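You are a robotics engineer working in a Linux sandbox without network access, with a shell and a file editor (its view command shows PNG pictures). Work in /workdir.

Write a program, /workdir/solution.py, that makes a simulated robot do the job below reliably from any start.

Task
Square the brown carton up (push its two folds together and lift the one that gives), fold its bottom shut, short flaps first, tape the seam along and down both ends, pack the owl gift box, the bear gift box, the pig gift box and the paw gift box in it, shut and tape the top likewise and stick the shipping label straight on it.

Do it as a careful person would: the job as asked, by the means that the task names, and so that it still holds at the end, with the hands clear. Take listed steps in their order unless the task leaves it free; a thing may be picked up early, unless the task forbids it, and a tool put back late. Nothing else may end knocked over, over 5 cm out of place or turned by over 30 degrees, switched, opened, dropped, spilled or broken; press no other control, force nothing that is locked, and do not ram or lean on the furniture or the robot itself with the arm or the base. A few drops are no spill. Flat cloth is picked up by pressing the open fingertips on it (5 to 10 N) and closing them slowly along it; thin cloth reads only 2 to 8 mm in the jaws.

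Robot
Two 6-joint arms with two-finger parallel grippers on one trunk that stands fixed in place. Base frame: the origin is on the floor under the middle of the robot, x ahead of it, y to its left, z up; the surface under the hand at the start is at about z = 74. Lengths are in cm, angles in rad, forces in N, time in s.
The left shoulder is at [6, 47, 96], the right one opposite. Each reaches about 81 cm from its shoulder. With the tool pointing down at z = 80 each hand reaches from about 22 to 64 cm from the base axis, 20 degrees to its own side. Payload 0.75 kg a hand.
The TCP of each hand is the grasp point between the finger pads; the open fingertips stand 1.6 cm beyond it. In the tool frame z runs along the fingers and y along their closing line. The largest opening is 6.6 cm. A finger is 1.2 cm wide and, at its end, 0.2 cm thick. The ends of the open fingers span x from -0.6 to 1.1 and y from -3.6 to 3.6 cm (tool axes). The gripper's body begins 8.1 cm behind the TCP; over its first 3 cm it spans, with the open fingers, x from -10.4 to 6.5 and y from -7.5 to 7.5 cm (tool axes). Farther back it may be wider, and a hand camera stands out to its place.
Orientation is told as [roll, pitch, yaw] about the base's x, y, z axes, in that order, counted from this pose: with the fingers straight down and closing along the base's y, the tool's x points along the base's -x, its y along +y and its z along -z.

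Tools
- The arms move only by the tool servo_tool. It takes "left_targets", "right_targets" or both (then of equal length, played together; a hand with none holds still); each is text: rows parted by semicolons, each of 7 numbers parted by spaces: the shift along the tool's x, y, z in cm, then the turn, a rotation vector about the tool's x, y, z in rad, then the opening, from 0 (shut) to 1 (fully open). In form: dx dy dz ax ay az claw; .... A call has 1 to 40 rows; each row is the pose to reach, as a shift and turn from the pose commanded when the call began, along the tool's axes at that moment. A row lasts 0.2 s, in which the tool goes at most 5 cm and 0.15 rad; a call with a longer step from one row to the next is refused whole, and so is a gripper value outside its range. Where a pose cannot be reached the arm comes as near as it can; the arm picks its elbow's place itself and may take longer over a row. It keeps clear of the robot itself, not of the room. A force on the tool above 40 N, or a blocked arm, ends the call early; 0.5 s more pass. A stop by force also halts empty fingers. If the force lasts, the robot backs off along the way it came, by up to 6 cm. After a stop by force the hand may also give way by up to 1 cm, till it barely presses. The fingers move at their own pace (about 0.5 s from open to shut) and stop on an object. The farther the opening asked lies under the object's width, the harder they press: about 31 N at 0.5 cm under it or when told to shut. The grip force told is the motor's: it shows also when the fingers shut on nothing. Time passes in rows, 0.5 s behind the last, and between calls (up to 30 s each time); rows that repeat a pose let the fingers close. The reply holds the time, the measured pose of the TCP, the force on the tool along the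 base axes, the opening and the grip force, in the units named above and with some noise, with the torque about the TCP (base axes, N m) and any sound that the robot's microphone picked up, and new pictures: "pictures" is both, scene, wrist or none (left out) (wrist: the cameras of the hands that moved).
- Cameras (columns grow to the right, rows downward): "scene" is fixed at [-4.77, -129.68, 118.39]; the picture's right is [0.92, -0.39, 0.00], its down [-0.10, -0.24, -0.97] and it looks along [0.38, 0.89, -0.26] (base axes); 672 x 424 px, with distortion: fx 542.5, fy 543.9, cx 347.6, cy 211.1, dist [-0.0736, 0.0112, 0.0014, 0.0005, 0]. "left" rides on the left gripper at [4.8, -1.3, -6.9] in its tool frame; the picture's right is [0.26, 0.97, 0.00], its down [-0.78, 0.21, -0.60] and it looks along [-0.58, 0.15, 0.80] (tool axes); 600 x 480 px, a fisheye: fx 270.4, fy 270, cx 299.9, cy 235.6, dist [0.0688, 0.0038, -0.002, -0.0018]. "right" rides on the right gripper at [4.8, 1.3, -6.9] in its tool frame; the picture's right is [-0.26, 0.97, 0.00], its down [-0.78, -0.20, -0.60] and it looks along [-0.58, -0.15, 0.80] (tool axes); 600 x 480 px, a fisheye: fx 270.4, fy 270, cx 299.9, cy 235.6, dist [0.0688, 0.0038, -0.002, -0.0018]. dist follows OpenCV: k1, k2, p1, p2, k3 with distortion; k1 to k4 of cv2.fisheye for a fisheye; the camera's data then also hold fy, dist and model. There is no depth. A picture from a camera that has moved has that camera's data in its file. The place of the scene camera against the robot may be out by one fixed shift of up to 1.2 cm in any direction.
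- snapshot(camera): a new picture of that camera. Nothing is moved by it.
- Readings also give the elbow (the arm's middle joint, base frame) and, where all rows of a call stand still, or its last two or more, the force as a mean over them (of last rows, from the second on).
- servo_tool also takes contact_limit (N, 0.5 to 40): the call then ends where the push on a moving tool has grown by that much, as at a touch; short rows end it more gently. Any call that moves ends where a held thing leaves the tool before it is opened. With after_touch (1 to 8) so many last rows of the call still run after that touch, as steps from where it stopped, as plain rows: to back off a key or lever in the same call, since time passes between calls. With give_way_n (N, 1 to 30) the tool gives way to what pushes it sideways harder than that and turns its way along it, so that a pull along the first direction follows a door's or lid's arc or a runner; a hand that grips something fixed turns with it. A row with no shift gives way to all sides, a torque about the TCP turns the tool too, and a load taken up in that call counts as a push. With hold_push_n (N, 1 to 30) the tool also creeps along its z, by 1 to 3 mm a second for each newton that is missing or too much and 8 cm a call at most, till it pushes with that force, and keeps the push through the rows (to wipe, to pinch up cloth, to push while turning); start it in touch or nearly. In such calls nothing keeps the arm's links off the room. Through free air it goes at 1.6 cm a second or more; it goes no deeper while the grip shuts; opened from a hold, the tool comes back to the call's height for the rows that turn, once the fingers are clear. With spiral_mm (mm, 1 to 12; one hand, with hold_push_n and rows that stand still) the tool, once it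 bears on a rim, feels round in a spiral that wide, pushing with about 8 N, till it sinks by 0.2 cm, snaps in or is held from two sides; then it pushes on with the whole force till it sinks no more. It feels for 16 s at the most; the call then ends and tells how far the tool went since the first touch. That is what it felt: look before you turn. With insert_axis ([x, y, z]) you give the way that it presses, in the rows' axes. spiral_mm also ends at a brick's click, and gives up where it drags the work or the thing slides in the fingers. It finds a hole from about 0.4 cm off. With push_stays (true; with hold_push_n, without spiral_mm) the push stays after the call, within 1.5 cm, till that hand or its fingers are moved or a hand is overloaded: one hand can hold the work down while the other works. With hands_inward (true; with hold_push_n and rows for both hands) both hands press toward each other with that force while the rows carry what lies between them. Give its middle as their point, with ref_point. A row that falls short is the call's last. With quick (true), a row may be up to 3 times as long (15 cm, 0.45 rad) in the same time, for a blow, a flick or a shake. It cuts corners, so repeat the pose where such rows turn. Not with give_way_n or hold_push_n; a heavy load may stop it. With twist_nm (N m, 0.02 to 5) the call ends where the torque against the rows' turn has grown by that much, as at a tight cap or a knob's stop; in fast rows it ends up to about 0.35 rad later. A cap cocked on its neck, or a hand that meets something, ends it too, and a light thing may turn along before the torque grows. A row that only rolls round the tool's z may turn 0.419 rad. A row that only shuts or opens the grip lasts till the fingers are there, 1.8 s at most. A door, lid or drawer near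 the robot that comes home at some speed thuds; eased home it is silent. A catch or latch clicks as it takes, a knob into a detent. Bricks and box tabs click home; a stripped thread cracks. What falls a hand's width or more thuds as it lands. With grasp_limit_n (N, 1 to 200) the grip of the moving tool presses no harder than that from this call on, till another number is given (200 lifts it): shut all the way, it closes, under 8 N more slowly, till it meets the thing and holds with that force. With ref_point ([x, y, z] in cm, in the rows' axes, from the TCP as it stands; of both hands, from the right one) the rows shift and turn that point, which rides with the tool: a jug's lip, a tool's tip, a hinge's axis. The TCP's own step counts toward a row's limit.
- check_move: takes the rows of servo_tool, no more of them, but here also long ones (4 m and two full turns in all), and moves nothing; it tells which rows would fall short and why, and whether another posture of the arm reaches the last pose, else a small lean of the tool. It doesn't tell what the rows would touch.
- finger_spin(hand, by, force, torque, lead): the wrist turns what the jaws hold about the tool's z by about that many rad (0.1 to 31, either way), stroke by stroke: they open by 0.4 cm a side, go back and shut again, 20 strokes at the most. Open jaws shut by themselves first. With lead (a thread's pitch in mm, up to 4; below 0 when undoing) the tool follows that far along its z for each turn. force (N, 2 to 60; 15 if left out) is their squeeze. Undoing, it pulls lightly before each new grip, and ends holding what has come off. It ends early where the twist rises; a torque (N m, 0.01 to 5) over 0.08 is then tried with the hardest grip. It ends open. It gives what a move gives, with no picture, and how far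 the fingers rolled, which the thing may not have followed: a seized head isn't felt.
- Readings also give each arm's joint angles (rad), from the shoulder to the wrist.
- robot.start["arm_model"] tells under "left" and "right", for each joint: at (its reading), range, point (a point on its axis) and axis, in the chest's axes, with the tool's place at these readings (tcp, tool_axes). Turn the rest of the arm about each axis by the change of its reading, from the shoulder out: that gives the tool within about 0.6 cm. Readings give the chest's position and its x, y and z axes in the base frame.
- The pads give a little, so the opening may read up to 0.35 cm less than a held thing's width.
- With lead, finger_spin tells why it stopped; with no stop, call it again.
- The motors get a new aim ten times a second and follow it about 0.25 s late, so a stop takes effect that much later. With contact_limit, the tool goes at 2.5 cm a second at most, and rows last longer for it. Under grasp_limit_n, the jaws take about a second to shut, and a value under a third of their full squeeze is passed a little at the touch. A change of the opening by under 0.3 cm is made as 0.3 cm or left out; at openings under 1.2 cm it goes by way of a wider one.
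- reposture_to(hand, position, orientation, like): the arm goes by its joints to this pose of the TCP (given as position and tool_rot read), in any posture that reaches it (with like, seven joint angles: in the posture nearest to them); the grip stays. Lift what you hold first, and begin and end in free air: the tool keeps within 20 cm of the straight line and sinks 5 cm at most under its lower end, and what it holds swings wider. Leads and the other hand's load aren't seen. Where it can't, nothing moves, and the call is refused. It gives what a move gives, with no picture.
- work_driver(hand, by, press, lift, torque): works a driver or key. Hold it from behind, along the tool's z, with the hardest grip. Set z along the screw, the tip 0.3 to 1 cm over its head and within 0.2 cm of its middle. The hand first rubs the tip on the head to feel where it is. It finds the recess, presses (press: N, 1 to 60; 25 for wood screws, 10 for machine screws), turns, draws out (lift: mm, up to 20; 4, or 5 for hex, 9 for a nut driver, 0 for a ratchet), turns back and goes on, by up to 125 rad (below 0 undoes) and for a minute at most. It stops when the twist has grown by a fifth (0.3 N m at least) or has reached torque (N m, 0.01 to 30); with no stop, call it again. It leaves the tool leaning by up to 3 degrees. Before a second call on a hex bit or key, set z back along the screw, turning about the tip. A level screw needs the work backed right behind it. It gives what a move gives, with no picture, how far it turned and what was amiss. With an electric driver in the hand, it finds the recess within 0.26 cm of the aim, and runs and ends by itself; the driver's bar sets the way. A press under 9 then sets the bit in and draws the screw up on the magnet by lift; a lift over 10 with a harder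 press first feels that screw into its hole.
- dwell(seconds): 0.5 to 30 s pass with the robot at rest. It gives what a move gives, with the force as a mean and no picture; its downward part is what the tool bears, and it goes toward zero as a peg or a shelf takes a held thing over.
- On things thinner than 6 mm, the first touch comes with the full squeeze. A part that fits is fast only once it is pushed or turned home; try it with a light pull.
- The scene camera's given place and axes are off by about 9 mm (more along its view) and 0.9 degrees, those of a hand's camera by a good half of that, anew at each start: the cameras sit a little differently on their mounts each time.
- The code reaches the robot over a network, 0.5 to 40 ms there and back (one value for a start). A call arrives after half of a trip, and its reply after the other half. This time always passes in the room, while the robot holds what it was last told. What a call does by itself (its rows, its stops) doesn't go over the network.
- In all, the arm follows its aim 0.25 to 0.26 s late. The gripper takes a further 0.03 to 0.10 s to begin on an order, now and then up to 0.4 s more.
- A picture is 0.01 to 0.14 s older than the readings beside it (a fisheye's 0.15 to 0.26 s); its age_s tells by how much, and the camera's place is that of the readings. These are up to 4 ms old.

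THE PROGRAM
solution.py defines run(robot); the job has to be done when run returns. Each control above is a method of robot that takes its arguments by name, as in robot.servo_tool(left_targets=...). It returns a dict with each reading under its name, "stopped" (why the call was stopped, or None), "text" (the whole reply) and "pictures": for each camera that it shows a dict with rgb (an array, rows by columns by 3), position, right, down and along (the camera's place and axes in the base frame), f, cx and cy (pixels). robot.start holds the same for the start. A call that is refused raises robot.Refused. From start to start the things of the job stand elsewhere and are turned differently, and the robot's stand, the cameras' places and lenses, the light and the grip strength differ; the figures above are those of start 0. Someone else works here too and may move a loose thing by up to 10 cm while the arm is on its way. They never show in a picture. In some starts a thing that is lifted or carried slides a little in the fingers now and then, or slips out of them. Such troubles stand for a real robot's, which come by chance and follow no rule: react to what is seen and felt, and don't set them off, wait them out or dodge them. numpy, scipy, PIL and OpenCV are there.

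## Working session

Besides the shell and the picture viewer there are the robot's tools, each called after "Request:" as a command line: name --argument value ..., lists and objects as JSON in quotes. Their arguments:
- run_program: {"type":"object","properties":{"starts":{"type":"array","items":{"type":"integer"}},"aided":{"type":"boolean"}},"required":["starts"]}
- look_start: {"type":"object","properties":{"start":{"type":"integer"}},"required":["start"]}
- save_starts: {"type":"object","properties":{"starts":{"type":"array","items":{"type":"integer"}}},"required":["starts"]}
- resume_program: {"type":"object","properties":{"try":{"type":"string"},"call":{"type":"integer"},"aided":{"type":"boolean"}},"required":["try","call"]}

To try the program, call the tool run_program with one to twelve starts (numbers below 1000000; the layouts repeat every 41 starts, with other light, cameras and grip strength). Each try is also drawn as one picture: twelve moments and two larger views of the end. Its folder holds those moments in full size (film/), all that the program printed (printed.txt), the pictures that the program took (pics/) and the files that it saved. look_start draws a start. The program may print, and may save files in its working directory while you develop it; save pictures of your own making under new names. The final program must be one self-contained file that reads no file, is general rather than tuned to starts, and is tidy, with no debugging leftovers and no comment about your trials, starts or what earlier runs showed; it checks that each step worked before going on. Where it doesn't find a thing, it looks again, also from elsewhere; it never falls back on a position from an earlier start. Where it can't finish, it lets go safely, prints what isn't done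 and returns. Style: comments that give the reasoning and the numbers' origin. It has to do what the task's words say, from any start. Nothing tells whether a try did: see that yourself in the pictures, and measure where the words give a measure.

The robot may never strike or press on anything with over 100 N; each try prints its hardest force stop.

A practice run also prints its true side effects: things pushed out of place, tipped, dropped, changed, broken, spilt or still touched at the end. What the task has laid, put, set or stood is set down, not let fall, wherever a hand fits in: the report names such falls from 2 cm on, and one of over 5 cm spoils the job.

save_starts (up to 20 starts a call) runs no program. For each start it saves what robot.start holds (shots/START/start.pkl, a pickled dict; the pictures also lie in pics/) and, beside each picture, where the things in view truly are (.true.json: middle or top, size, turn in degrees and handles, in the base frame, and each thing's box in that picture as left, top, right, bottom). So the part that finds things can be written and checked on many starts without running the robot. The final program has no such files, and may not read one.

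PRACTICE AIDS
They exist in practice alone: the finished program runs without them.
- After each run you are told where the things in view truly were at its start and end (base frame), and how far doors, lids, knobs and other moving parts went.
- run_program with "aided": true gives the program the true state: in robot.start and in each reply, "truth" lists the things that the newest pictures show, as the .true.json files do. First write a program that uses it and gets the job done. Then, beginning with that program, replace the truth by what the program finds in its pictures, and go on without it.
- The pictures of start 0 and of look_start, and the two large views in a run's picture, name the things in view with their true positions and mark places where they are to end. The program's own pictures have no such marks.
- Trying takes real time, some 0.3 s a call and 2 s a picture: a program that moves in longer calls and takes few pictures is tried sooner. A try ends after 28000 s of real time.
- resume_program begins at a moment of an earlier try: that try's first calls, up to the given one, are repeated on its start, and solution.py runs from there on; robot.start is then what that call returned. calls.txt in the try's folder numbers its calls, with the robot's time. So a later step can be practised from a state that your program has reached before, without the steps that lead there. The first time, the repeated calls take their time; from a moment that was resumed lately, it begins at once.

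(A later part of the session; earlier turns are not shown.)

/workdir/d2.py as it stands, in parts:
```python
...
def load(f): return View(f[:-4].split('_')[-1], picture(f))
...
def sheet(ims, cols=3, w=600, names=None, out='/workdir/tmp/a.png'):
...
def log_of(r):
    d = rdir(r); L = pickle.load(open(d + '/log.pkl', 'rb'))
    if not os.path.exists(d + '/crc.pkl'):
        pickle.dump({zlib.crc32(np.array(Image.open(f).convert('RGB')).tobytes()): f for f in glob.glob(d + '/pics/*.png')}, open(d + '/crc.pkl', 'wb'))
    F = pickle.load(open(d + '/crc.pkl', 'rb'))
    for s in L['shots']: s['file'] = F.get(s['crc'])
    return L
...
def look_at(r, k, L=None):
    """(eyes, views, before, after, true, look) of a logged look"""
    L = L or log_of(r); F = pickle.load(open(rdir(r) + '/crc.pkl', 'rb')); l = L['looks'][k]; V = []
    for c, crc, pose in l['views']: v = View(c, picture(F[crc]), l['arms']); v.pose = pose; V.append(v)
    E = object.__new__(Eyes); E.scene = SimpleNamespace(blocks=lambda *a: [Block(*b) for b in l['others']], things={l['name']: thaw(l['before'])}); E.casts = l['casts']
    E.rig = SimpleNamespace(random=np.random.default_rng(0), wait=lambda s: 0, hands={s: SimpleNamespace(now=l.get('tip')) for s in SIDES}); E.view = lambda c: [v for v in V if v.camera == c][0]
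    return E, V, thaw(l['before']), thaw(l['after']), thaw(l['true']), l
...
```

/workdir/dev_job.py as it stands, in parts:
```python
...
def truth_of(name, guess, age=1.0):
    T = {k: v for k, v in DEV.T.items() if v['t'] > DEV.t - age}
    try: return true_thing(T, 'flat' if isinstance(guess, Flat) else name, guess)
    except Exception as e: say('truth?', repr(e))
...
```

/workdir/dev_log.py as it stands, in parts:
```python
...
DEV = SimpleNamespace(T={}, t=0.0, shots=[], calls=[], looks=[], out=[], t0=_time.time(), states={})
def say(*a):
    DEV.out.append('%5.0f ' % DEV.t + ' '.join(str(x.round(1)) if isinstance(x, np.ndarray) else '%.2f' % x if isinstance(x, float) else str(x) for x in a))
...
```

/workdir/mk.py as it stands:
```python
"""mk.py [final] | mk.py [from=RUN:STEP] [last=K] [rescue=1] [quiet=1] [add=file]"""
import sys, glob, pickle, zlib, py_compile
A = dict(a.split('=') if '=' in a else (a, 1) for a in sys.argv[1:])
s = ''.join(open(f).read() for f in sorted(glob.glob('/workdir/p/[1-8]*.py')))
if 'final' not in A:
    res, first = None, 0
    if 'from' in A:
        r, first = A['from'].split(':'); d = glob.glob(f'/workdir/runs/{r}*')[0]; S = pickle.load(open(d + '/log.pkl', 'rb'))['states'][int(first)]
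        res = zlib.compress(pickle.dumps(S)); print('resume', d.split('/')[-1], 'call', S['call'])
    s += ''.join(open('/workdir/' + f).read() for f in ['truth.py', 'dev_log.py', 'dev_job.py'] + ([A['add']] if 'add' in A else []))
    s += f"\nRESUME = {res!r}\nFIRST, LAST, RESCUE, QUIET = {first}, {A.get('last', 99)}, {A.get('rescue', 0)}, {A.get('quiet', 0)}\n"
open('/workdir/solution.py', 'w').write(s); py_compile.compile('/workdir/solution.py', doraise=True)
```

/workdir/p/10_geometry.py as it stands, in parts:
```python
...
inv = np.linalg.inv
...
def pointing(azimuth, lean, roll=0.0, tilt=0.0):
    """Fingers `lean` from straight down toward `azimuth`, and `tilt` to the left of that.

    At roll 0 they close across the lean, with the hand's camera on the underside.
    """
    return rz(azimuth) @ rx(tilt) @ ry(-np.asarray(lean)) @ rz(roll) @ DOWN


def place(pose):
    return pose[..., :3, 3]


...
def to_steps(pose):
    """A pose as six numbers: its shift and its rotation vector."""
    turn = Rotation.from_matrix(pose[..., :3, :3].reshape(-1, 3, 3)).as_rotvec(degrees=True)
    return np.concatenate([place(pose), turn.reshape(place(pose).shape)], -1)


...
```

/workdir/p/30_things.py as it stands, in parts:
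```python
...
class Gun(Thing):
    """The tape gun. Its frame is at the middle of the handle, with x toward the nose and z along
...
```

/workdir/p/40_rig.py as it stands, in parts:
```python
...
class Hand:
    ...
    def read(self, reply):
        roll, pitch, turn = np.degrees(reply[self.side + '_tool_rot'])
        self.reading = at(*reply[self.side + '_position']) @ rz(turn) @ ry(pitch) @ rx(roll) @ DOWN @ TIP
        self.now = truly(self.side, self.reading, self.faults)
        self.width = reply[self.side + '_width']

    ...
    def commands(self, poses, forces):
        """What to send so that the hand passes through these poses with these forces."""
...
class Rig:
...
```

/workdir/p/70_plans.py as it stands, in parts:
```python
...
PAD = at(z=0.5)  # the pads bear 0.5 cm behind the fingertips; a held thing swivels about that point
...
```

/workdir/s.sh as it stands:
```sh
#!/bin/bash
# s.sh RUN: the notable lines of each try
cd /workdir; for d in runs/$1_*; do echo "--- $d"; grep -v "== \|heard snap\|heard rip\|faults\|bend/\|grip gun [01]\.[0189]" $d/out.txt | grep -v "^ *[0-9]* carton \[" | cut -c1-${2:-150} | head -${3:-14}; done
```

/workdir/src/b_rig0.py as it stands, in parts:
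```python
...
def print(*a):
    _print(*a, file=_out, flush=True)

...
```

```bash
cd /workdir; cat tmp/mem.txt; echo; ./s.sh 083
```

```text
339 713 1327 1563 1596 1676 1680 1878 2215 2594 2676 2886 3014 3027 2960 2683 2672 2755 2516 2139 1776 1765 1766 1722 1701 1353 1000 717 715 710 712 717 704 714 715 718 721 721 721 720 
--- runs/083_start11
  273    take_gift/r -0.2 rail-11x8x0@2 azim=180 lean=45 tilt=12 alon=-1.15
  279 TROUBLE a finger met the owl box < make_room:1986 take_gift:1999
  352    take_gift/r -0.1 q2@2 azim=180 lean=45 tilt=0 alon=-1.15
  360 TROUBLE a finger met the owl box < make_room:1986 take_gift:1999
  433    take_gift/r -0.1 q2@2 azim=180 lean=45 tilt=0 alon=-1.15
  440 TROUBLE a finger met the owl box < make_room:1986 take_gift:1999
  451 real 505 s, 174 calls, 70 pictures
--- runs/083_start12
  243 TROUBLE the pig box is not under the hand < make_room:1986 take_gift:1995
  373 #18 see carton rs 0.92 err [-0.3  0.2  0.2 -0.2] [-2  2  0 -1  1] true [ 28.8 -28.7  82.4 -88.3] [0 0 0 0 0]
  385 #19 BAD carton rs 0.97 err [-0.5 -0.5  0.3 -0.9] [-1  0  0 -2  2] true [ 28.8 -28.7  82.4 -88.3] [0 0 0 0 0]
  568 #30 grip gun 0.78 [-0.4 -0.1  0.2  1.  -5.7  1.2] roller err [-0.8 -0.3 13.3]
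  711 #36 BAD carton ls 0.97 err [-0.1 -0.3  0.  -0.4] [  2  -2 -14  -2  -1] true [33.   8.9 84.2 96.9] [-2  0 20  1  1]
  730 #37 see carton ls 0.93 err [-0.3 -0.3  0.1  0.1] [ 0  1  0 -3  3] true [33.1  8.5 84.2 97.7] [-2  0 19  1  1]
  862 #50 see carton ls 0.98 err [-0.  -0.1 -0.  -0. ] [ 0 -2 -1  8  2] true [32.9  8.2 84.2 95.6] [ -2 -20 -24 -43 -46]
  905 #58 see carton ls 1.00 err [-0.2 -0.  -0.   0. ] [ 0 -2 -1 -2  4] true [32.9  8.2 84.2 95.6] [ -2 -20 -24 -43 -46]
 1291    take_label/l 0.4 body-0x22x8@1 roll=90 aske=-30 lean=62
 1330 #94 grip label 0.25 [-0.  0.  0. -0.  0. -0.]
 1393 #98 BAD label rs 0.23 err [  6.8   0.7 -12.4 -55. ]
 1396 #99 BAD label rs 0.24 err [  9.4  -1.8 -19.6 -39. ]
 1398 #100 BAD label rs 0.24 err [  4.6   0.2 -19.  -50. ]
 1401 #101 BAD label rs 0.15 err [  8.    1.4 -22.  -68. ]
--- runs/083_start18
  238    take_gift/l -0.1 finger-11x8x0@2 azim=0 lean=45 tilt=0 alon=-1.15
  244 TROUBLE a finger met the owl box < make_room:1986 take_gift:1999
  251    take_gift/l -0.4 finger-11x8x0@2 azim=0 lean=45 tilt=0 alon=-1.15
  257 TROUBLE a finger met the owl box < make_room:1986 take_gift:1999
  265    take_gift/l -0.4 finger-11x8x0@2 azim=0 lean=45 tilt=0 alon=-1.15
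  271 TROUBLE a finger met the owl box < make_room:1986 take_gift:1999
  281 real 403 s, 108 calls, 50 pictures
--- runs/083_start2
  171 TROUBLE the pig box is not under the hand < make_room:1986 take_gift:1995
  235    take_gift/r 0.4 q2@2 azim=180 lean=36 tilt=0 alon=0
  315 #17 BAD carton rs 1.10 err [ 0.8  0.1  0.  -0.7]
  329 #19 BAD carton rs 1.11 err [ 0.7  0.2  0.  -0.8]
  381 STOP stopped in row 5 (right hand): the arm was blocked; the commanded pose is now the measured one
  381 TROUBLE stopped in row 5 (right hand): the arm was blocked; the commanded pose is now the measured one < square_up:2099 raise_walls:2071 squeeze
  401 #25 BAD carton rs 1.13 err [ 0.8  0.1  0.  -1.4]
  507 #32 see carton rs 0.90 err [0.1 0.2 0.  0. ] [-2  1  0 -1 -1] true [ 37.4 -20.8  82.4 -85.4] [2 0 0 0 0]
  592 TROUBLE left hand out of reach, approached as far as the arm can < fold_short:2161 bend:2152 glide:746 move:740 send:708
  611 #36 BAD carton ls 0.80 err [ 0.2 -0.   0.1 -0.1] [  0 -82 -80  -1   1] true [ 41.6 -11.   92.1 131.7] [ 0 85 92  0  0]
  611 TROUBLE there is no room for the hands at the carton < fold_short:2161 bend:2143 approach:2546 approach:1920
  618 #37 BAD carton ls 0.81 err [ 0.1 -0.1  0.1 -0.1] [  0 -82 -80  -1   1] true [ 41.6 -11.   92.1 131.7] [ 0 85 92  0  0]
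  618 TROUBLE there is no room for the hands at the carton < fold_short:2161 bend:2143 approach:2546 approach:1920
  629 real 694 s, 230 calls, 101 pictures
--- runs/083_start22
  156 #0 BAD owl ls 1.08 err [-1.   0.   0.  -0.5]
  159 #1 BAD owl l 1.17 err [-1.  -0.1 -0.  -0.3]
  179 #3 BAD pig ls 1.00 err [-0.8  0.1 -0.  -0.9]
  181 #4 BAD pig l 1.04 err [-0.7  0.1 -0.  -0.5]
  205 #6 BAD paw ls 1.03 err [-0.9  0.1 -0.  -1. ]
  208 #7 BAD paw l 1.06 err [-1.1 -0.1 -0.  -0.5]
  229 #9 BAD bear ls 1.06 err [-0.9  0.1 -0.  -0.1]
  232 #10 BAD bear l 1.12 err [-0.9  0.  -0.   0.2]
  257 #12 BAD carton rs 1.18 err [-0.9  0.3  0.1 -0.4]
  275 #14 BAD carton rs 0.96 err [-1.1  0.3  0.1  0.4]
  279 #15 BAD carton rs 0.90 err [-1.   0.3  0.1  0.4]
  292 #16 BAD carton rs 0.95 err [-1.2  0.3  0.1  0.4]
  296 #17 BAD carton rs 0.89 err [-0.9  0.4  0.1  0.2]
  308 #18 BAD carton rs 0.96 err [-1.1  0.3  0.1  0.3]
--- runs/083_start26
  197 #7 BAD owl l 1.08 err [-0.5 -0.6 -0.  -1. ]
  227 #9 BAD pig rs 0.99 err [-0.6 -0.6 -0.  -0.1]
  230 #10 BAD pig r 1.06 err [-0.6 -0.3 -0.  -0.1]
  302    square/l -0.9 other x=0 lean=40 swin=20 roll=-90
  365 #17 see carton rs 0.96 err [-0.4 -0.2 -0.1 -0.5] [-2  3  0 -1 -1] true [ 32.  -29.3  82.4 -91.7] [2 0 0 0 0]
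  422 STOP stopped in row 25 (left hand): the force on the tool passed its limit at 42 N (the readings are from after the stop); the commanded pose is
  422 TROUBLE stopped in row 25 (left hand): the force on the tool passed its limit at 42 N (the readings are from after the stop); the commanded pose
  439 #21 BAD carton ls 0.85 err [-0.4 -0.3  0.2 -0.9] [  1 -30 -58   7   1] true [ 35.7 -14.6  92.1 140.3] [ 0 34 65 -1 -1]
  451 #22 BAD carton rs 0.96 err [ 0.  -0.1 -0.2 -0.4] [  1 -25 -57  -4  -5] true [ 35.7 -14.6  92.1 140.3] [ 0 34 65 -1 -1]
  471 #23 BAD carton ls 0.83 err [-0.4 -0.4  0.2 -0.9] [  1  -1 -58  16   1] true [ 35.4 -13.6  92.1 137.5] [-3 34 65 -1  0]
  488 #24 BAD carton lrs 0.89 err [-0.4 -0.4  0.1 -0.9] [  1   0 -52   0  -1] true [ 35.4 -13.6  92.1 137.5] [-3 34 65 -1  0]
  597 #30 BAD gun rs 1.31 err [-0.7 -0.4  0.   0.3]
  622 #33 grip gun 0.74 [ -0.3  -0.    0.1  -0.6 -15.5   0.1] roller err [-0.6 -0.4 -0.1]
  628 STOP stopped in row 23 (right hand): the held thing left the tool; the commanded pose is now the measured one
--- runs/083_start6
  254    square/r 0.3 rail-12x2x3@1 x=-2.5 lean=35 swin=-40 roll=-90
  273 STOP stopped in row 4 (right hand): the arm was blocked; the commanded pose is now the measured one
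  273 TROUBLE stopped in row 4 (right hand): the arm was blocked; the commanded pose is now the measured one < square_up:2099 raise_walls:2071 squeeze
  332 STOP stopped in row 4 (right hand): the arm was blocked; the commanded pose is now the measured one
  332 TROUBLE stopped in row 4 (right hand): the arm was blocked; the commanded pose is now the measured one < square_up:2099 raise_walls:2071 squeeze
  371    square/r 0.2 rail-12x2x3@1 x=-2.5 lean=35 swin=-40 roll=-90
  390 STOP stopped in row 4 (right hand): the arm was blocked; the commanded pose is now the measured one
  390 TROUBLE stopped in row 4 (right hand): the arm was blocked; the commanded pose is now the measured one < square_up:2099 raise_walls:2071 squeeze
  406 real 521 s, 155 calls, 64 pictures
--- runs/083_start7
  189 TROUBLE the pig box is not under the hand < make_room:1986 take_gift:1995
  368 #18 see carton rs 0.98 err [ 0.1  0.3 -0.1  0.8] [-3 -2  0  0 -1] true [ 30.8 -22.   82.4 -94. ] [2 0 0 0 0]
  625 STOP stopped in row 39 (right hand): the held thing left the tool; the commanded pose is now the measured one
  625 heard thud
  625 TROUBLE stopped in row 39 (right hand): the held thing left the tool; the commanded pose is now the measured one < tape:2231 put_gun_back:2190 t
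  632 #32 MISS gun rs 0.04 (no truth) at [ 56.1 -74.8 115.3  25.1]
  634 #33 MISS gun rs 0.04 (no truth) at [ 56.1 -74.8 115.3  25.1]
  648 #34 MISS gun rs 0.04 (no truth) at [ 56.1 -74.8 115.3  25.1]
  652 #35 MISS gun rs 0.03 (no truth) at [ 56.1 -74.8 115.3  25.1]
  652 TROUBLE the gun is not found < tape:2198 take_gun:2173
  657 #36 MISS gun rs 0.03 (no truth) at [ 56.1 -74.8 115.3  25.1]
  670 #37 MISS gun rs 0.04 (no truth) at [ 56.1 -74.8 115.3  25.1]
  684 #38 MISS gun rs 0.05 (no truth) at [ 56.1 -74.8 115.3  25.1]
  687 #39 MISS gun rs 0.03 (no truth) at [ 56.1 -74.8 115.3  25.1]
```

```bash
cd /workdir && export OMP_NUM_THREADS=1 OPENBLAS_NUM_THREADS=1; python3 - <<'E'
exec(open('d2.py').read())
ims=[]
for s,t0,t1 in ((7,612,628),(26,599,631)):
    L=log_of((83,s))
    for rep,h in L['calls']:
        if t0<rep['t']<t1:
            a,n,f=h[RIGHT]; print(s,rep['t'],place(a).round(),place(n).round(),n[:3,2].round(1),rep['right_wrist_force'],rep['right_width'],rep['right_finger_force'],rep.get('heard') or '')
    print([(sh['reply']['t'],sh['T']['red tape gun']['centre'],sh['T']['red tape gun']['tilt'],sh['T']['red tape gun']['yaw']) for sh in L['shots'] if sh['reply']['t']>t1 and 'red tape gun' in sh['T']][-1:])
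    fs=[sh['file'] for sh in L['shots'] if sh['reply']['t']>t1]
    ims+=[fs[1],fs[4] if s==7 else fs[2]]
    w=[(rep['t'],rep['right_width'],rep['right_finger_force']) for rep,h in L['calls'] if 1.5<rep['right_width']<2.6]; print(w[0],w[-1])
sheet(ims,4,420)
for r,s in ((81,1),(81,3),(81,4),(81,5),(83,12)):
    print(s,max(rep['right_finger_force'] for rep,h in log_of((r,s))['calls']),end='; ')
E
```

```text
7 612.2 [ 25.   3. 119.] [ 25.   4. 118.] [ 0.5  0.3 -0.8] [0.0, 2.3, -1.0] 2.26 23.3 
7 616.5 [ 25.   3. 119.] [ 25.   4. 118.] [ 0.5  0.3 -0.8] [-0.2, 3.6, -1.3] 2.26 23.4 
7 624.9 [ 42. -63.  89.] [ 61. -73. 115.] [ 0.9 -0.  -0.4] [1.2, -1.5, -0.2] 0.0 12.1 thud
7 626.9 [ 61. -73. 115.] [ 61. -73. 115.] [ 0.9 -0.  -0.4] [1.6, -0.7, 0.8] 0.0 12.5 
[(687.0, [54.8, -89.2, 78.9], 90, 75.0)]
(532.1, 2.18, 23.1) (616.5, 2.26, 23.4)
26 600.3 [ 35. -74.  77.] [ 35. -74.  77.] [ 0.7  0.1 -0.7] [-0.4, 0.8, 1.9] 5.29 0.0 
26 602.0 [ 35. -74.  77.] [ 35. -74.  77.] [ 0.7  0.1 -0.7] [-1.0, 1.8, 3.1] 2.16 33.2 
26 604.8 [ 35. -74.  93.] [ 35. -74.  92.] [ 0.7  0.1 -0.7] [-0.2, -0.4, -6.0] 2.16 32.7 
26 607.3 [ 35. -74.  93.] [ 35. -74.  92.] [ 0.7  0.1 -0.7] [0.2, -0.7, -5.3] 2.16 33.2 
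26 611.5 [ 35. -74.  93.] [ 35. -74.  92.] [ 0.7  0.1 -0.7] [-0.5, -0.8, -4.9] 2.16 32.9 
26 612.5 [ 35. -74.  93.] [ 35. -74.  92.] [ 0.7  0.1 -0.7] [0.4, 0.7, -6.2] 2.16 33.0 
26 614.0 [ 35. -74.  93.] [ 35. -74.  92.] [ 0.7  0.1 -0.7] [1.1, -1.3, -7.1] 2.16 33.1 
26 618.3 [ 35. -74.  93.] [ 35. -74.  92.] [ 0.7  0.1 -0.7] [0.4, -1.3, -6.9] 2.16 32.7 
26 619.1 [ 35. -74.  93.] [ 35. -74.  92.] [ 0.7  0.1 -0.7] [0.3, -0.1, -6.0] 2.16 33.1 
26 620.1 [ 35. -74.  93.] [ 35. -74.  92.] [ 0.7  0.1 -0.7] [0.5, -1.1, -6.1] 2.16 33.2 
26 621.7 [ 35. -74.  93.] [ 35. -74.  92.] [ 0.7  0.1 -0.7] [0.7, -0.2, -5.6] 2.16 32.7 
26 628.1 [ 58. -35. 103.] [ 58. -48. 102.] [ 0.2  0.7 -0.6] [1.0, -0.7, 0.5] 0.0 23.6 thud
26 630.1 [ 58. -48. 102.] [ 58. -48. 102.] [ 0.2  0.7 -0.6] [0.4, -0.2, 1.0] 0.0 23.2 
[(673.0, [60.6, -56.2, 78.9], 90, 98.0)]
(602.0, 2.16, 33.2) (621.7, 2.16, 32.7)
1 33.7; 3 30.8; 4 33.7; 5 33.8; 12 33.5; 
```

View /workdir/tmp/a.png

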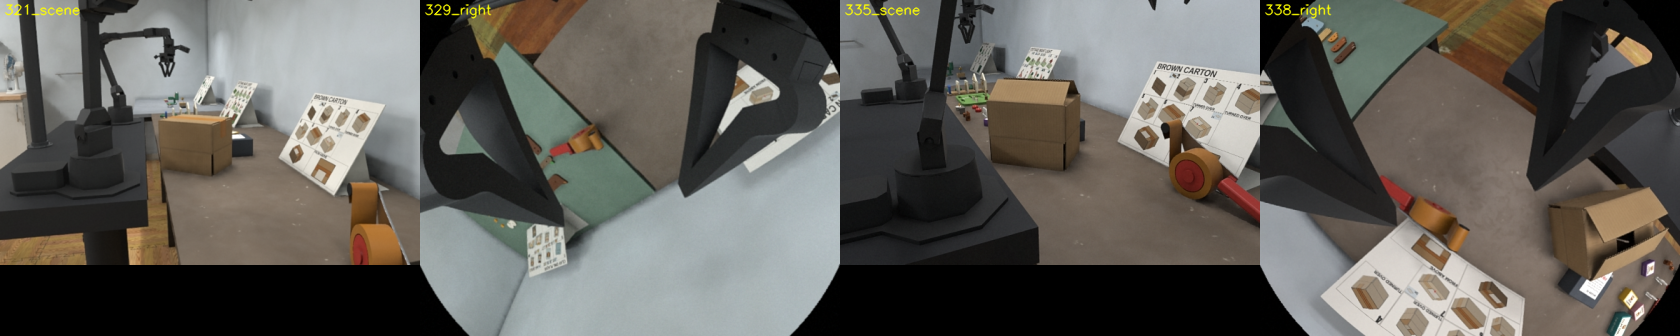

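```bash
cd /workdir && export OMP_NUM_THREADS=1 OPENBLAS_NUM_THREADS=1; grep -h " grip " runs/08[13]_*/out.txt | grep -v gun | cut -c1-90; for s in 7 26 12; do grep -h "grip gun" runs/083_start$s/out.txt | cut -c1-64; done; grep -n "servo" runs/083_start26/calls.txt | grep " 62[0-9]\." | cut -c1-200; python3 - <<'E'
exec(open('d2.py').read())
ims=[]
for s in (7,26):
    L=log_of((83,s))
    print([(rep['t'],rep['right_finger_force']) for rep,h in L['calls'] if rep['right_width']<0.05][::12])
    k=[i for i,l in enumerate(L['looks']) if l['kind']=='grip' and l['name']=='gun'][-1]
    E,V,b,a,t,l=look_at((83,s),k,L); ims+=[V[0].rgb,V[1].rgb[:330,150:]]
    print(to_steps(inv(t.pose)@l['tip']@inv(PAD)@inv(pointing(0,43,180))))
sheet(ims,4,420)
E
```

```text
  237 #8 grip bear 1.13 [ 0.3  0.   0.8  0.2 -4.  -0.4]
  189 #5 grip pig 1.09 [ 0.4  0.1  0.9  0.  -5.7  0.1]
 1330 #94 grip label 0.25 [-0.  0.  0. -0.  0. -0.]
  552 #30 grip gun 0.88 [ -0.3  -0.    0.1   0.4 -13.1  -0. ] ro
  560 #31 grip gun 0.97 [ 0.4 -0.  -0.  -0.5 -0.5 -0.5] roller e
  622 #33 grip gun 0.74 [ -0.3  -0.    0.1  -0.6 -15.5   0.1] ro
  568 #30 grip gun 0.78 [-0.4 -0.1  0.2  1.  -5.7  1.2] roller e
  576 #31 grip gun 1.10 [ 0.2  0.1  0.2  0.3  4.4 -1. ] roller e
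  642 #32 grip gun 0.82 [-0.2  0.1  0.1 -0.1 -2.  -0.1] roller e
 1172 #86 grip gun 0.84 [-0.1 -0.  -0.   0.4 -1.5 -0.3] roller e
 1180 #87 grip gun 1.08 [ 0.   0.   0.2 -0.3  0.9  0. ] roller e
 1246 #88 grip gun 0.86 [ 0.  -0.   0.1 -0.  -0.8 -0.2] roller e
292:292 628.1 s servo_tool
[(302.6, 16.3), (335.4, 16.8), (475.5, 17.5)]
[  5.03   0.11  -0.38   0.09 -14.86  -0.43]
[(295.0, 25.2), (329.9, 25.0), (487.4, 25.9)]
[  4.37  -0.36  -0.13   1.37 -16.2   -0.09]
```

View /workdir/tmp/a.png

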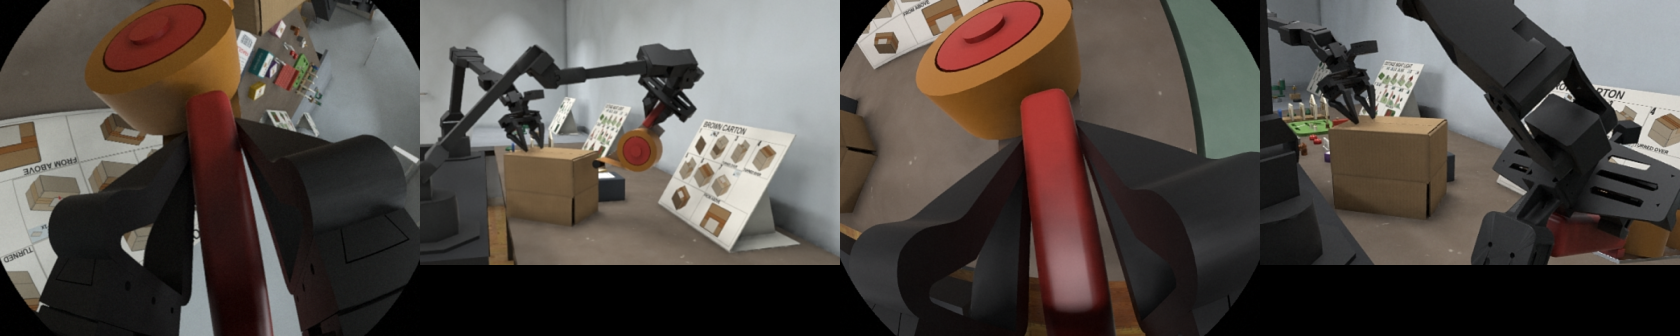

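```bash
cd /workdir && cat > tmp/x1.py <<'E'

_send1 = Rig.send
def send1(self, commands, **limits):
    h = self.right
    if RIGHT not in commands or not h.load.weight: return _send1(self, commands, **limits)
    n = len(commands[RIGHT])
    for k in range(0, n, 5):
        r = _send1(self, {s: c[k:k + 5] for s, c in commands.items()}, **limits)
        self.robot.snapshot(camera='scene'); self.robot.snapshot(camera='right'); tr = truth_of('gun', Gun(h.now @ inv(h.load.grip)), .3)
        say(k, place(h.now).round(), h.now[2, :3], h.width, *([to_steps(inv(tr.pose) @ h.now @ inv(PAD) @ inv(pointing(0, 43, 180)))] if tr else []))
        DEV.cnt = getattr(DEV, 'cnt', 0) + 1
        if DEV.cnt > 11: raise SystemError('enough')
    return r
Rig.send = send1
E
python3 - <<'E'
import re
s=open('/workdir/mk.py').read()
s=s.replace("d = glob.glob(f'/workdir/runs/{r}*')[0]","d = glob.glob('/workdir/runs/' + (r.replace('.', '_start') if '.' in r else r + '*'))[0]")
open('/workdir/mk.py','w').write(s)
E
python3 mk.py from=083.26:7 last=7 add=tmp/x1.py
```

```text
resume 083_start26 call 265
```

```bash
cd /workdir && ls p && wc -l p/* && cat tmp/x1.py && cat o.sh s.sh && cat mk.py
```

```text
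10_geometry.py
20_arm.py
30_things.py
40_rig.py
50_view.py
55_fit.py
60_eyes.py
70_plans.py
80_job.py
   147 p/10_geometry.py
   119 p/20_arm.py
   330 p/30_things.py
   250 p/40_rig.py
   136 p/50_view.py
    93 p/55_fit.py
   308 p/60_eyes.py
   500 p/70_plans.py
   501 p/80_job.py
  2384 total

_send1 = Rig.send
def send1(self, commands, **limits):
    h = self.right
    if RIGHT not in commands or not h.load.weight: return _send1(self, commands, **limits)
    n = len(commands[RIGHT])
    for k in range(0, n, 5):
        r = _send1(self, {s: c[k:k + 5] for s, c in commands.items()}, **limits)
        self.robot.snapshot(camera='scene'); self.robot.snapshot(camera='right'); tr = truth_of('gun', Gun(h.now @ inv(h.load.grip)), .3)
        say(k, place(h.now).round(), h.now[2, :3], h.width, *([to_steps(inv(tr.pose) @ h.now @ inv(PAD) @ inv(pointing(0, 43, 180)))] if tr else []))
        DEV.cnt = getattr(DEV, 'cnt', 0) + 1
        if DEV.cnt > 11: raise SystemError('enough')
    return r
Rig.send = send1
#!/bin/bash
cd /workdir; cat $(ls -dt runs/* | head -1)/out.txt
#!/bin/bash
# s.sh RUN: the notable lines of each try
cd /workdir; for d in runs/$1_*; do echo "--- $d"; grep -v "== \|heard snap\|heard rip\|faults\|bend/\|grip gun [01]\.[0189]" $d/out.txt | grep -v "^ *[0-9]* carton \[" | cut -c1-${2:-150} | head -${3:-14}; done
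"""mk.py [final] | mk.py [from=RUN:STEP] [last=K] [rescue=1] [quiet=1] [add=file]"""
import sys, glob, pickle, zlib, py_compile
A = dict(a.split('=') if '=' in a else (a, 1) for a in sys.argv[1:])
s = ''.join(open(f).read() for f in sorted(glob.glob('/workdir/p/[1-8]*.py')))
if 'final' not in A:
    res, first = None, 0
    if 'from' in A:
        r, first = A['from'].split(':'); d = glob.glob('/workdir/runs/' + (r.replace('.', '_start') if '.' in r else r + '*'))[0]; S = pickle.load(open(d + '/log.pkl', 'rb'))['states'][int(first)]
        res = zlib.compress(pickle.dumps(S)); print('resume', d.split('/')[-1], 'call', S['call'])
    s += ''.join(open('/workdir/' + f).read() for f in ['truth.py', 'dev_log.py', 'dev_job.py'] + ([A['add']] if 'add' in A else []))
    s += f"\nRESUME = {res!r}\nFIRST, LAST, RESCUE, QUIET = {first}, {A.get('last', 99)}, {A.get('rescue', 0)}, {A.get('quiet', 0)}\n"
open('/workdir/solution.py', 'w').write(s); py_compile.compile('/workdir/solution.py', doraise=True)
```

Request:
resume_program --try "083_start26" --call 265 --aided true

```text
start 26: the program ran to its end; ended at 681 s after 82 calls; force stops 1, the hardest at 42 N; side effects: none; picture: runs/084_start26/film.png
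truly, at the start (base frame, cm): owl gift box middle [38.1, 4.4, 76.1], turned -123.0 degrees; brown carton inside top [32.0, -28.0, 82.3], turned -90.0 degrees; bear gift box middle [25.8, 10.2, 75.6], turned 73.0 degrees; pig gift box middle [53.4, -15.1, 75.7], turned -13.0 degrees; paw gift box middle [24.7, -1.7, 75.4], turned 66.0 degrees; shipping label middle [48.5, -3.5, 81.5], turned -90.0 degrees; cottage roof middle [46.0, 50.5, 78.3], turned -90.0 degrees; picket fence middle [34.5, 37.5, 75.9], turned -90.0 degrees; brown carton back wall middle [36.5, -44.0, 75.1], turned to 178.0 degrees (shut 90.0, open 0.0); picket fence middle [42.0, 36.0, 75.9], turned -90.0 degrees; brown carton back top flap middle [45.6, -44.0, 75.1], turned to 0.0 degrees (shut 90.0, open 0.0); brown carton right wall middle [36.5, -47.0, 74.5], turned to 2.0 degrees (shut 90.0, open 0.0); brown carton right top flap middle [45.2, -47.0, 74.5], turned to -0.0 degrees (shut 90.0, open 0.0); brown carton back bottom flap middle [27.4, -44.0, 75.1], turned to 0.0 degrees (shut 90.0, open 0.0); brown carton right bottom flap middle [27.8, -47.0, 74.5], turned to -0.0 degrees (shut 90.0, open 0.0); little owl middle [26.5, 36.0, 75.9], turned -90.0 degrees
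truly, at the end (base frame, cm): brown carton middle [42.7, -8.4, 87.1], turned 137.0 degrees; brown carton inside top [37.0, -14.3, 91.6], turned 137.0 degrees; paw gift box middle [34.0, 24.2, 75.4], turned 41.0 degrees; brown carton back bottom flap middle [33.6, -17.9, 94.6], turned to 53.3 degrees (shut 90.0, open 0.0); brown carton left bottom flap middle [42.2, -19.2, 92.0], turned to 87.5 degrees (shut 90.0, open 0.0); brown carton back wall middle [31.4, -20.3, 87.1], turned to 90.2 degrees (shut 90.0, open 0.0); brown carton left wall middle [45.1, -22.0, 87.1], turned to 89.8 degrees (shut 90.0, open 0.0); brown carton front bottom flap middle [40.4, -10.8, 94.6], turned to 53.3 degrees (shut 90.0, open 0.0); little owl middle [26.5, 36.0, 75.9], turned -90.0 degrees; brown carton right bottom flap middle [31.9, -9.4, 92.0], turned to 88.2 degrees (shut 90.0, open 0.0); picket fence middle [34.5, 37.5, 75.9], turned -90.0 degrees; brown carton back top flap middle [31.4, -20.3, 78.0], turned to -0.1 degrees (shut 90.0, open 0.0); brown carton left top flap middle [45.1, -22.0, 78.4], turned to 0.0 degrees (shut 90.0, open 0.0); brown carton right wall middle [28.9, -6.7, 87.1], turned to 89.8 degrees (shut 90.0, open 0.0); red tape gun middle [50.2, -50.1, 76.9], turned 103.0 degrees; brown carton right top flap middle [28.9, -6.6, 78.4], turned to -0.0 degrees (shut 90.0, open 0.0)
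truly, parts that move: brown carton back wall turns from 90 (shut) to 0 (open) degrees: 178 at the start, 45 to 178 on the way, 90.2 at the end; brown carton back top flap turns from 90 (shut) to 0 (open) degrees: 0 at the start, -3.3 to 5.3 on the way, -0.1 at the end; brown carton right wall turns from 90 (shut) to 0 (open) degrees: 2 at the start, 2 to 135 on the way, 89.8 at the end; brown carton right top flap turns from 90 (shut) to 0 (open) degrees: -0 at the start, -0 to -0 on the way, -0 at the end; brown carton back bottom flap turns from 90 (shut) to 0 (open) degrees: 0 at the start, -7.3 to 90.3 on the way, 53.3 at the end; brown carton right bottom flap turns from 90 (shut) to 0 (open) degrees: -0 at the start, -0 to 145.3 on the way, 88.2 at the end; brown carton front bottom flap turns from 90 (shut) to 0 (open) degrees: 0 at the start, -4.1 to 90.3 on the way, 53.3 at the end; brown carton left bottom flap turns from 90 (shut) to 0 (open) degrees: 0 at the start, 0 to 141.9 on the way, 87.5 at the end
Could not tape the bottom: stopped in row 5 (right hand): the held thing left the tool; the commanded pose is now the measured one
Could not tape the bottom: the gun is not found
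Could not tape the bottom: the gun is not found
Not done: tape the bottom
```

```bash
cd /workdir && ./o.sh | cut -c1-220 | head -80
```

```text
  579 == 7 tape the bottom
  588 #0 see gun rs 1.23 err [-0.6 -0.2  0.   0.2]
  595 #1 BAD gun rs 1.30 err [-0.7 -0.4  0.   0.6]
  600   width 2.16 miss [ 0.1 -0.2  0. ]
  602 0 [ 35. -74.  85.] [ 0.7 -0.  -0.7] 2.16 [  4.3  -0.4  -0.1  -1.4 -16.4  -0.2]
  603 5 [ 35. -74.  92.] [ 0.7 -0.  -0.7] 2.16 [  4.3  -0.4  -0.2   1.2 -16.1  -0.3]
  611 #2 see carton ls 1.01 err [-0.3 -0.5  0.1 -0.8] [ 1 -9  2  0  0] true [ 36.5 -14.4  92.1 136.5] [ 0 88 88 53 53]
  617   press left [0.  0.  0.3]
  618 #3 BAD carton ls 0.90 err [-0.3 -0.6  0.  -1.4] [ 2  0  0 -1  0] true [ 36.9 -13.6  92.3 136.6] [ 0 90 90 90 90]
  620 #4 grip gun 0.84 [ -0.4  -0.    0.1  -0.3 -16.2   0.4] roller err [-0.7 -0.4 -0.3]
  622 0 [ 42. -71.  95.] [ 0.7  0.2 -0.7] 2.16 [  4.3   0.1  -0.2   1.1 -16.4  -0.7]
  624 5 [ 48. -66.  98.] [ 0.6  0.5 -0.7] 2.16 [  4.3   0.5   0.    0.7 -16.4  -0.8]
  626 10 [ 53. -59.  99.] [ 0.4  0.7 -0.7] 2.16 [  4.5   0.7   0.3   1.2 -15.9  -0.5]
  628 STOP stopped in row 5 (right hand): the held thing left the tool; the commanded pose is now the measured one
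  628 heard thud
  628 TROUBLE stopped in row 5 (right hand): the held thing left the tool; the commanded pose is now the measured one < tape:2208 travel:789 glide:746 move:740 send1:2616 send:708
  642 == 7 tape the bottom
  651 #5 BAD gun rs 0.23 err [ 3.4  2.2 26.9 -2.2]
  654 #6 BAD gun rs 0.23 err [ 3.4  2.2 26.9 -2.2]
  656 #7 BAD gun rs 0.20 err [ 3.4  2.2 26.9 -2.2]
  659 #8 MISS gun rs 0.21 (no truth) at [ 57.4 -56.6 103.8 100.8]
  659 TROUBLE the gun is not found < tape:2198 take_gun:2173
  662 == 7 tape the bottom
  664 #9 BAD gun rs 0.26 err [ 3.4  2.2 26.9 -2.2]
  667 #10 MISS gun rs 0.19 (no truth) at [ 57.4 -56.6 103.8 100.8]
  670 #11 BAD gun rs 0.22 err [ 3.4  2.2 26.9 -2.2]
  673 #12 MISS gun rs 0.22 (no truth) at [ 57.4 -56.6 103.8 100.8]
  673 TROUBLE the gun is not found < tape:2198 take_gun:2173
  681 real 449 s, 46 calls, 37 pictures
```

```bash
cd /workdir && cat d2.py | head -120; ls runs/084_start26/pics | grep png | tr '\n' ' '; tail -42 runs/084_start26/calls.txt | cut -c1-110 | head -24
```

```text
import pickle, glob, json, sys, os, time
from PIL import Image
for _f in sorted(glob.glob('/workdir/p/[1-8]*.py')): exec(compile(open(_f).read(), _f, 'exec'))
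np.set_printoptions(suppress=True, linewidth=200, precision=2)
def rdir(n=None):
    return sorted(glob.glob('/workdir/runs/*'))[-1] if n is None else glob.glob('/workdir/runs/%03d_start%s' % (n if isinstance(n, tuple) else (int(n), '*')))[0]
def picture(f):
    d = json.load(open(f[:-4] + '.json')); d['rgb'] = np.array(Image.open(f).convert('RGB')); return d
def load(f): return View(f[:-4].split('_')[-1], picture(f))
def shot(n):
    T = {}
    for f in glob.glob(f'/workdir/shots/{n}/pics/*.true.json'):
        for t in json.load(open(f))['things']: T[t['name']] = t
    return pickle.load(open(f'/workdir/shots/{n}/start.pkl', 'rb')), T
def sheet(ims, cols=3, w=600, names=None, out='/workdir/tmp/a.png'):
    o = []
    for k, im in enumerate(ims):
        name = str(names[k]) if names else ''
        if isinstance(im, str):
            name = name or os.path.basename(im)[:-4]
            f = im; im = np.array(Image.open(im).convert('RGB'))
            if f.endswith('left.png') or f.endswith('right.png'): im = im[::-1, ::-1]
        if im.ndim == 2: im = np.dstack([np.uint8(np.clip(im * 255., 0, 255))] * 3)
        im = cv2.resize(np.ascontiguousarray(im), (w, int(im.shape[0] * w / im.shape[1])), interpolation=cv2.INTER_AREA if w < im.shape[1] else cv2.INTER_CUBIC)
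        cv2.putText(im, name, (4, 14), 0, 0.45, (255, 255, 0), 1, cv2.LINE_AA)
        o.append(im)
    rows = [o[i:i + cols] for i in range(0, len(o), cols)]
    hs = [max(i.shape[0] for i in r) for r in rows]
    W = np.zeros((sum(hs), w * min(cols, len(o)), 3), np.uint8); y = 0
    for r, h in zip(rows, hs):
        for k, im in enumerate(r): W[y:y + im.shape[0], k * w:(k + 1) * w] = im
        y += h
    Image.fromarray(W).save(out)
exec(open('/workdir/truth.py').read())
def start_views(S):
    arms = np.vstack([Hand(s, S).bulk() for s in SIDES])
    return [View(c, S['pictures'][c], arms) for c in ('left', 'right', 'scene')]
def start_scene(n):
    f = f'/workdir/tmp/scene{n}.pkl'
    S, T = shot(n); sc = Scene()
    for k in (*GIFT_SIZES, 'feeder', 'flat'): sc.things[k.replace('flat', 'carton')] = true_thing(T, k)
    if os.path.exists(f):
        G, sc.edge, sc.bare = pickle.load(open(f, 'rb')); sc.things['gun'] = Gun(G); return S, sc
    V = start_views(S); v = V[2]
    # register the scene camera by the true boxes' pixels, then find the gun by its red parts
    red = np.float32((v.colour[..., 0] > .65) & (v.colour[..., 1] > -.35))
    o = options(x=np.arange(20, 62, .7), y=np.arange(-80, -32, .7), a=np.arange(-30, 46, 3))
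    P = np.vstack([lattice(np.linspace(-5.7, 6, 9), (-.9, .9), (-1.3, 1.5)), Gun.HUB + place(rz(np.arange(0, 360, 15)) @ at(3.3, 0, 2.8))])
    G = (at(o.x, o.y, 76.9) @ rz(o.a))[:, 0]
    s = np.concatenate([v.sample(cv2.GaussianBlur(red, (0, 0), 1.5), v.project(apply(g, P))).mean(1) for g in np.array_split(G, 8)])
    sc.things['gun'] = Gun(G[s.argmax()])
    map_table(sc, V)
    pickle.dump((G[s.argmax()], sc.edge, sc.bare), open(f, 'wb'))
    return S, sc
def draw(sc, extra=(), dots=None, k=2):
    im = np.dstack([np.where(sc.bare > 0, 255, 170)] * 3).astype(np.uint8)
    im[MAP_X[:, None] < np.polyval(sc.edge, MAP_Y)] = (200, 220, 255)
    im = cv2.resize(im[::-1, ::-1].copy(), None, fx=k / 2, fy=k / 2, interpolation=cv2.INTER_NEAREST)
    px = lambda P: np.int32(np.c_[(MAP_Y[-1] - P[:, 1]), (MAP_X[-1] - P[:, 0])] * k)
    if dots is not None:
        for p in px(dots): cv2.circle(im, tuple(map(int, p)), 0, (255, 120, 255))
    for col, bl in [((0, 0, 0), sc.blocks())] + [(c, t.blocks()) for c, t in zip([(255, 0, 0), (0, 160, 0), (0, 0, 255), (200, 120, 0)], extra)]:
        for b in bl: cv2.polylines(im, [cv2.convexHull(px(apply(b.pose, lattice(*[(-h, h) for h in b.half]))))], True, col, 1)
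    return im
def overlay(v, pose, dashes, blocks=(), col=(0, 255, 0), k=1, im=None):
    im = cv2.resize(v.rgb, None, fx=k, fy=k, interpolation=cv2.INTER_CUBIC) if im is None else im
    d = dashes[~hidden(place(pose), dashes.mean(1), blocks)]
    for a, b in (v.project(d, pose) + .5) * k - .5:
        cv2.line(im, tuple(np.int32(16 * a).tolist()), tuple(np.int32(16 * (a + .5 * (b - a))).tolist()), col, 1, cv2.LINE_AA, 4)
    return im
def pmap(f, xs):
    from multiprocessing import Pool
    with Pool(2) as p: return p.map(f, xs)
def old_log(r):
    """yields (n, reply, truth so far) of an experiment run"""
    T = {}
    for e in pickle.load(open(rdir(r) + '/log.pkl', 'rb')):
        t = e['reply'].get('truth') or []
        now = {x['name']: x for x in (t['things'] if isinstance(t, dict) else t)}
        T = {**T, **now}
        yield e['n'], e['reply'], T
def bare_bulk(reply): return np.vstack([Hand(s, reply).bulk() for s in SIDES])
import zlib
def log_of(r):
    d = rdir(r); L = pickle.load(open(d + '/log.pkl', 'rb'))
    if not os.path.exists(d + '/crc.pkl'):
        pickle.dump({zlib.crc32(np.array(Image.open(f).convert('RGB')).tobytes()): f for f in glob.glob(d + '/pics/*.png')}, open(d + '/crc.pkl', 'wb'))
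    F = pickle.load(open(d + '/crc.pkl', 'rb'))
    for s in L['shots']: s['file'] = F.get(s['crc'])
    return L
def eyes_of(n):
    S, T = shot(n); rig = Rig(SimpleNamespace(start=S), Scene()); E = Eyes(rig); E.views = [E.view(c, S) for c in (LEFT, RIGHT, 'scene')]; E.find_casts(); return E, T
def err(th, tr):
    if tr is None: return vec(0, 0, 0)
    per = 90 if isinstance(th, Gift) and th.half[0] == th.half[1] else th.PERIOD
    return vec(*(place(th.pose) - place(tr.pose))[:2], wrap(yaw(th.pose) - yaw(tr.pose), per))
SHAPES = {'carton': Flat(at(z=TABLE)), 'gun': Gun(at(z=TABLE + Gun.HEIGHT)), 'feeder': Feeder(at(z=TABLE + Feeder.HEIGHT)), **{name: Gift(at(z=TABLE + size[2] / 2), size) for name, size in GIFT_SIZES.items()}}
def show(v, *things, k=1, mask=None):
    im = cv2.resize(v.rgb if mask is None else np.uint8(v.rgb * (1 - .6 * mask[..., None]) + .6 * mask[..., None] * (255, 0, 255)), None, fx=k, fy=k, interpolation=cv2.INTER_CUBIC)
    for t, c in zip(things, [(0, 255, 0), (255, 0, 0), (0, 160, 255)] + [(255, 255, 0)] * 9):
        if t is not None: overlay(v, v.pose, apply(t.pose, t.outline), t.blocks(), c, k, im)
    return im
def thaw(x):
    if not isinstance(x, tuple): return x
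    if x[0] == 'Gift': return Gift(x[1]['pose'], 2 * x[1]['half'])
    t = object.__new__(globals()[x[0]]); vars(t).update(x[1]); return t
def job_at(r, k):
    L = log_of(r); S = L['states'][k]; n = int(rdir(r).split('start')[-1]) % 41
    job = Job(SimpleNamespace(Refused=KeyError, start=shot(min(n, 39))[0])); job.things.update({k: thaw(v) for k, v in S['things'].items()}); job.scene.edge, job.scene.bare = S['map']; job.eyes.mounts, job.eyes.casts = S['eyes']
    for k, v in S['job'].items(): setattr(job, k, thaw(v))
    for s, h in job.rig.hands.items(): vars(h).update(S['hands'][s])
    return job, L
def surveyed(r):
    """Eyes of a run just before calibration"""
    L = log_of(r); C = L['states']['cal']; F = pickle.load(open(rdir(r) + '/crc.pkl', 'rb'))
    E = object.__new__(Eyes); E.scene = Scene(); E.rig = Rig(SimpleNamespace(start=shot(0)[0]), E.scene); E.mounts = dict.fromkeys(MOUNT, np.zeros(6)); E.views = []
    for c, crc, reading, arms in C['views']:
        v = View(c, picture(F[crc]), arms); v.given, v.reading = v.pose, reading; E.views.append(v)
    E.scene.things.update({k: thaw(v) for k, v in C['things'].items()}); E.casts = C.get('casts') or L['states'][1]['eyes'][1]
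    return E, C['T']
306_scene.png 310_right.png 311_scene.png 314_right.png 315_scene.png 319_scene.png 320_right.png 322_scene.png 323_right.png 327_left.png 328_scene.png 333_left.png 334_scene.png 336_right.png 337_scene.png 339_scene.png 340_right.png 342_scene.png 343_right.png 345_scene.png 346_right.png 356_right.png 357_scene.png 360_right.png 361_scene.png 364_right.png 365_scene.png 368_right.png 369_scene.png 373_right.png 374_scene.png 377_right.png 378_scene.png 381_right.png 382_scene.png 385_right.png 386_scene.png 306 628.1 s servo_tool
307 630.1 s dwell
308 632.2 s servo_tool
309 635.8 s servo_tool
310 641.6 s servo_tool
311 645.7 s servo_tool
312 646.5 s servo_tool
313 649.6 s servo_tool
314 650.7 s dwell
315 650.7 s snapshot
316 650.8 s snapshot
317 652.5 s servo_tool
318 653.6 s dwell
319 653.6 s snapshot
320 653.7 s snapshot
321 655.4 s servo_tool
322 656.4 s dwell
323 656.5 s snapshot
324 656.5 s snapshot
325 658.4 s servo_tool
326 659.4 s dwell
327 659.5 s snapshot
328 659.5 s snapshot
329 661.9 s dwell
```

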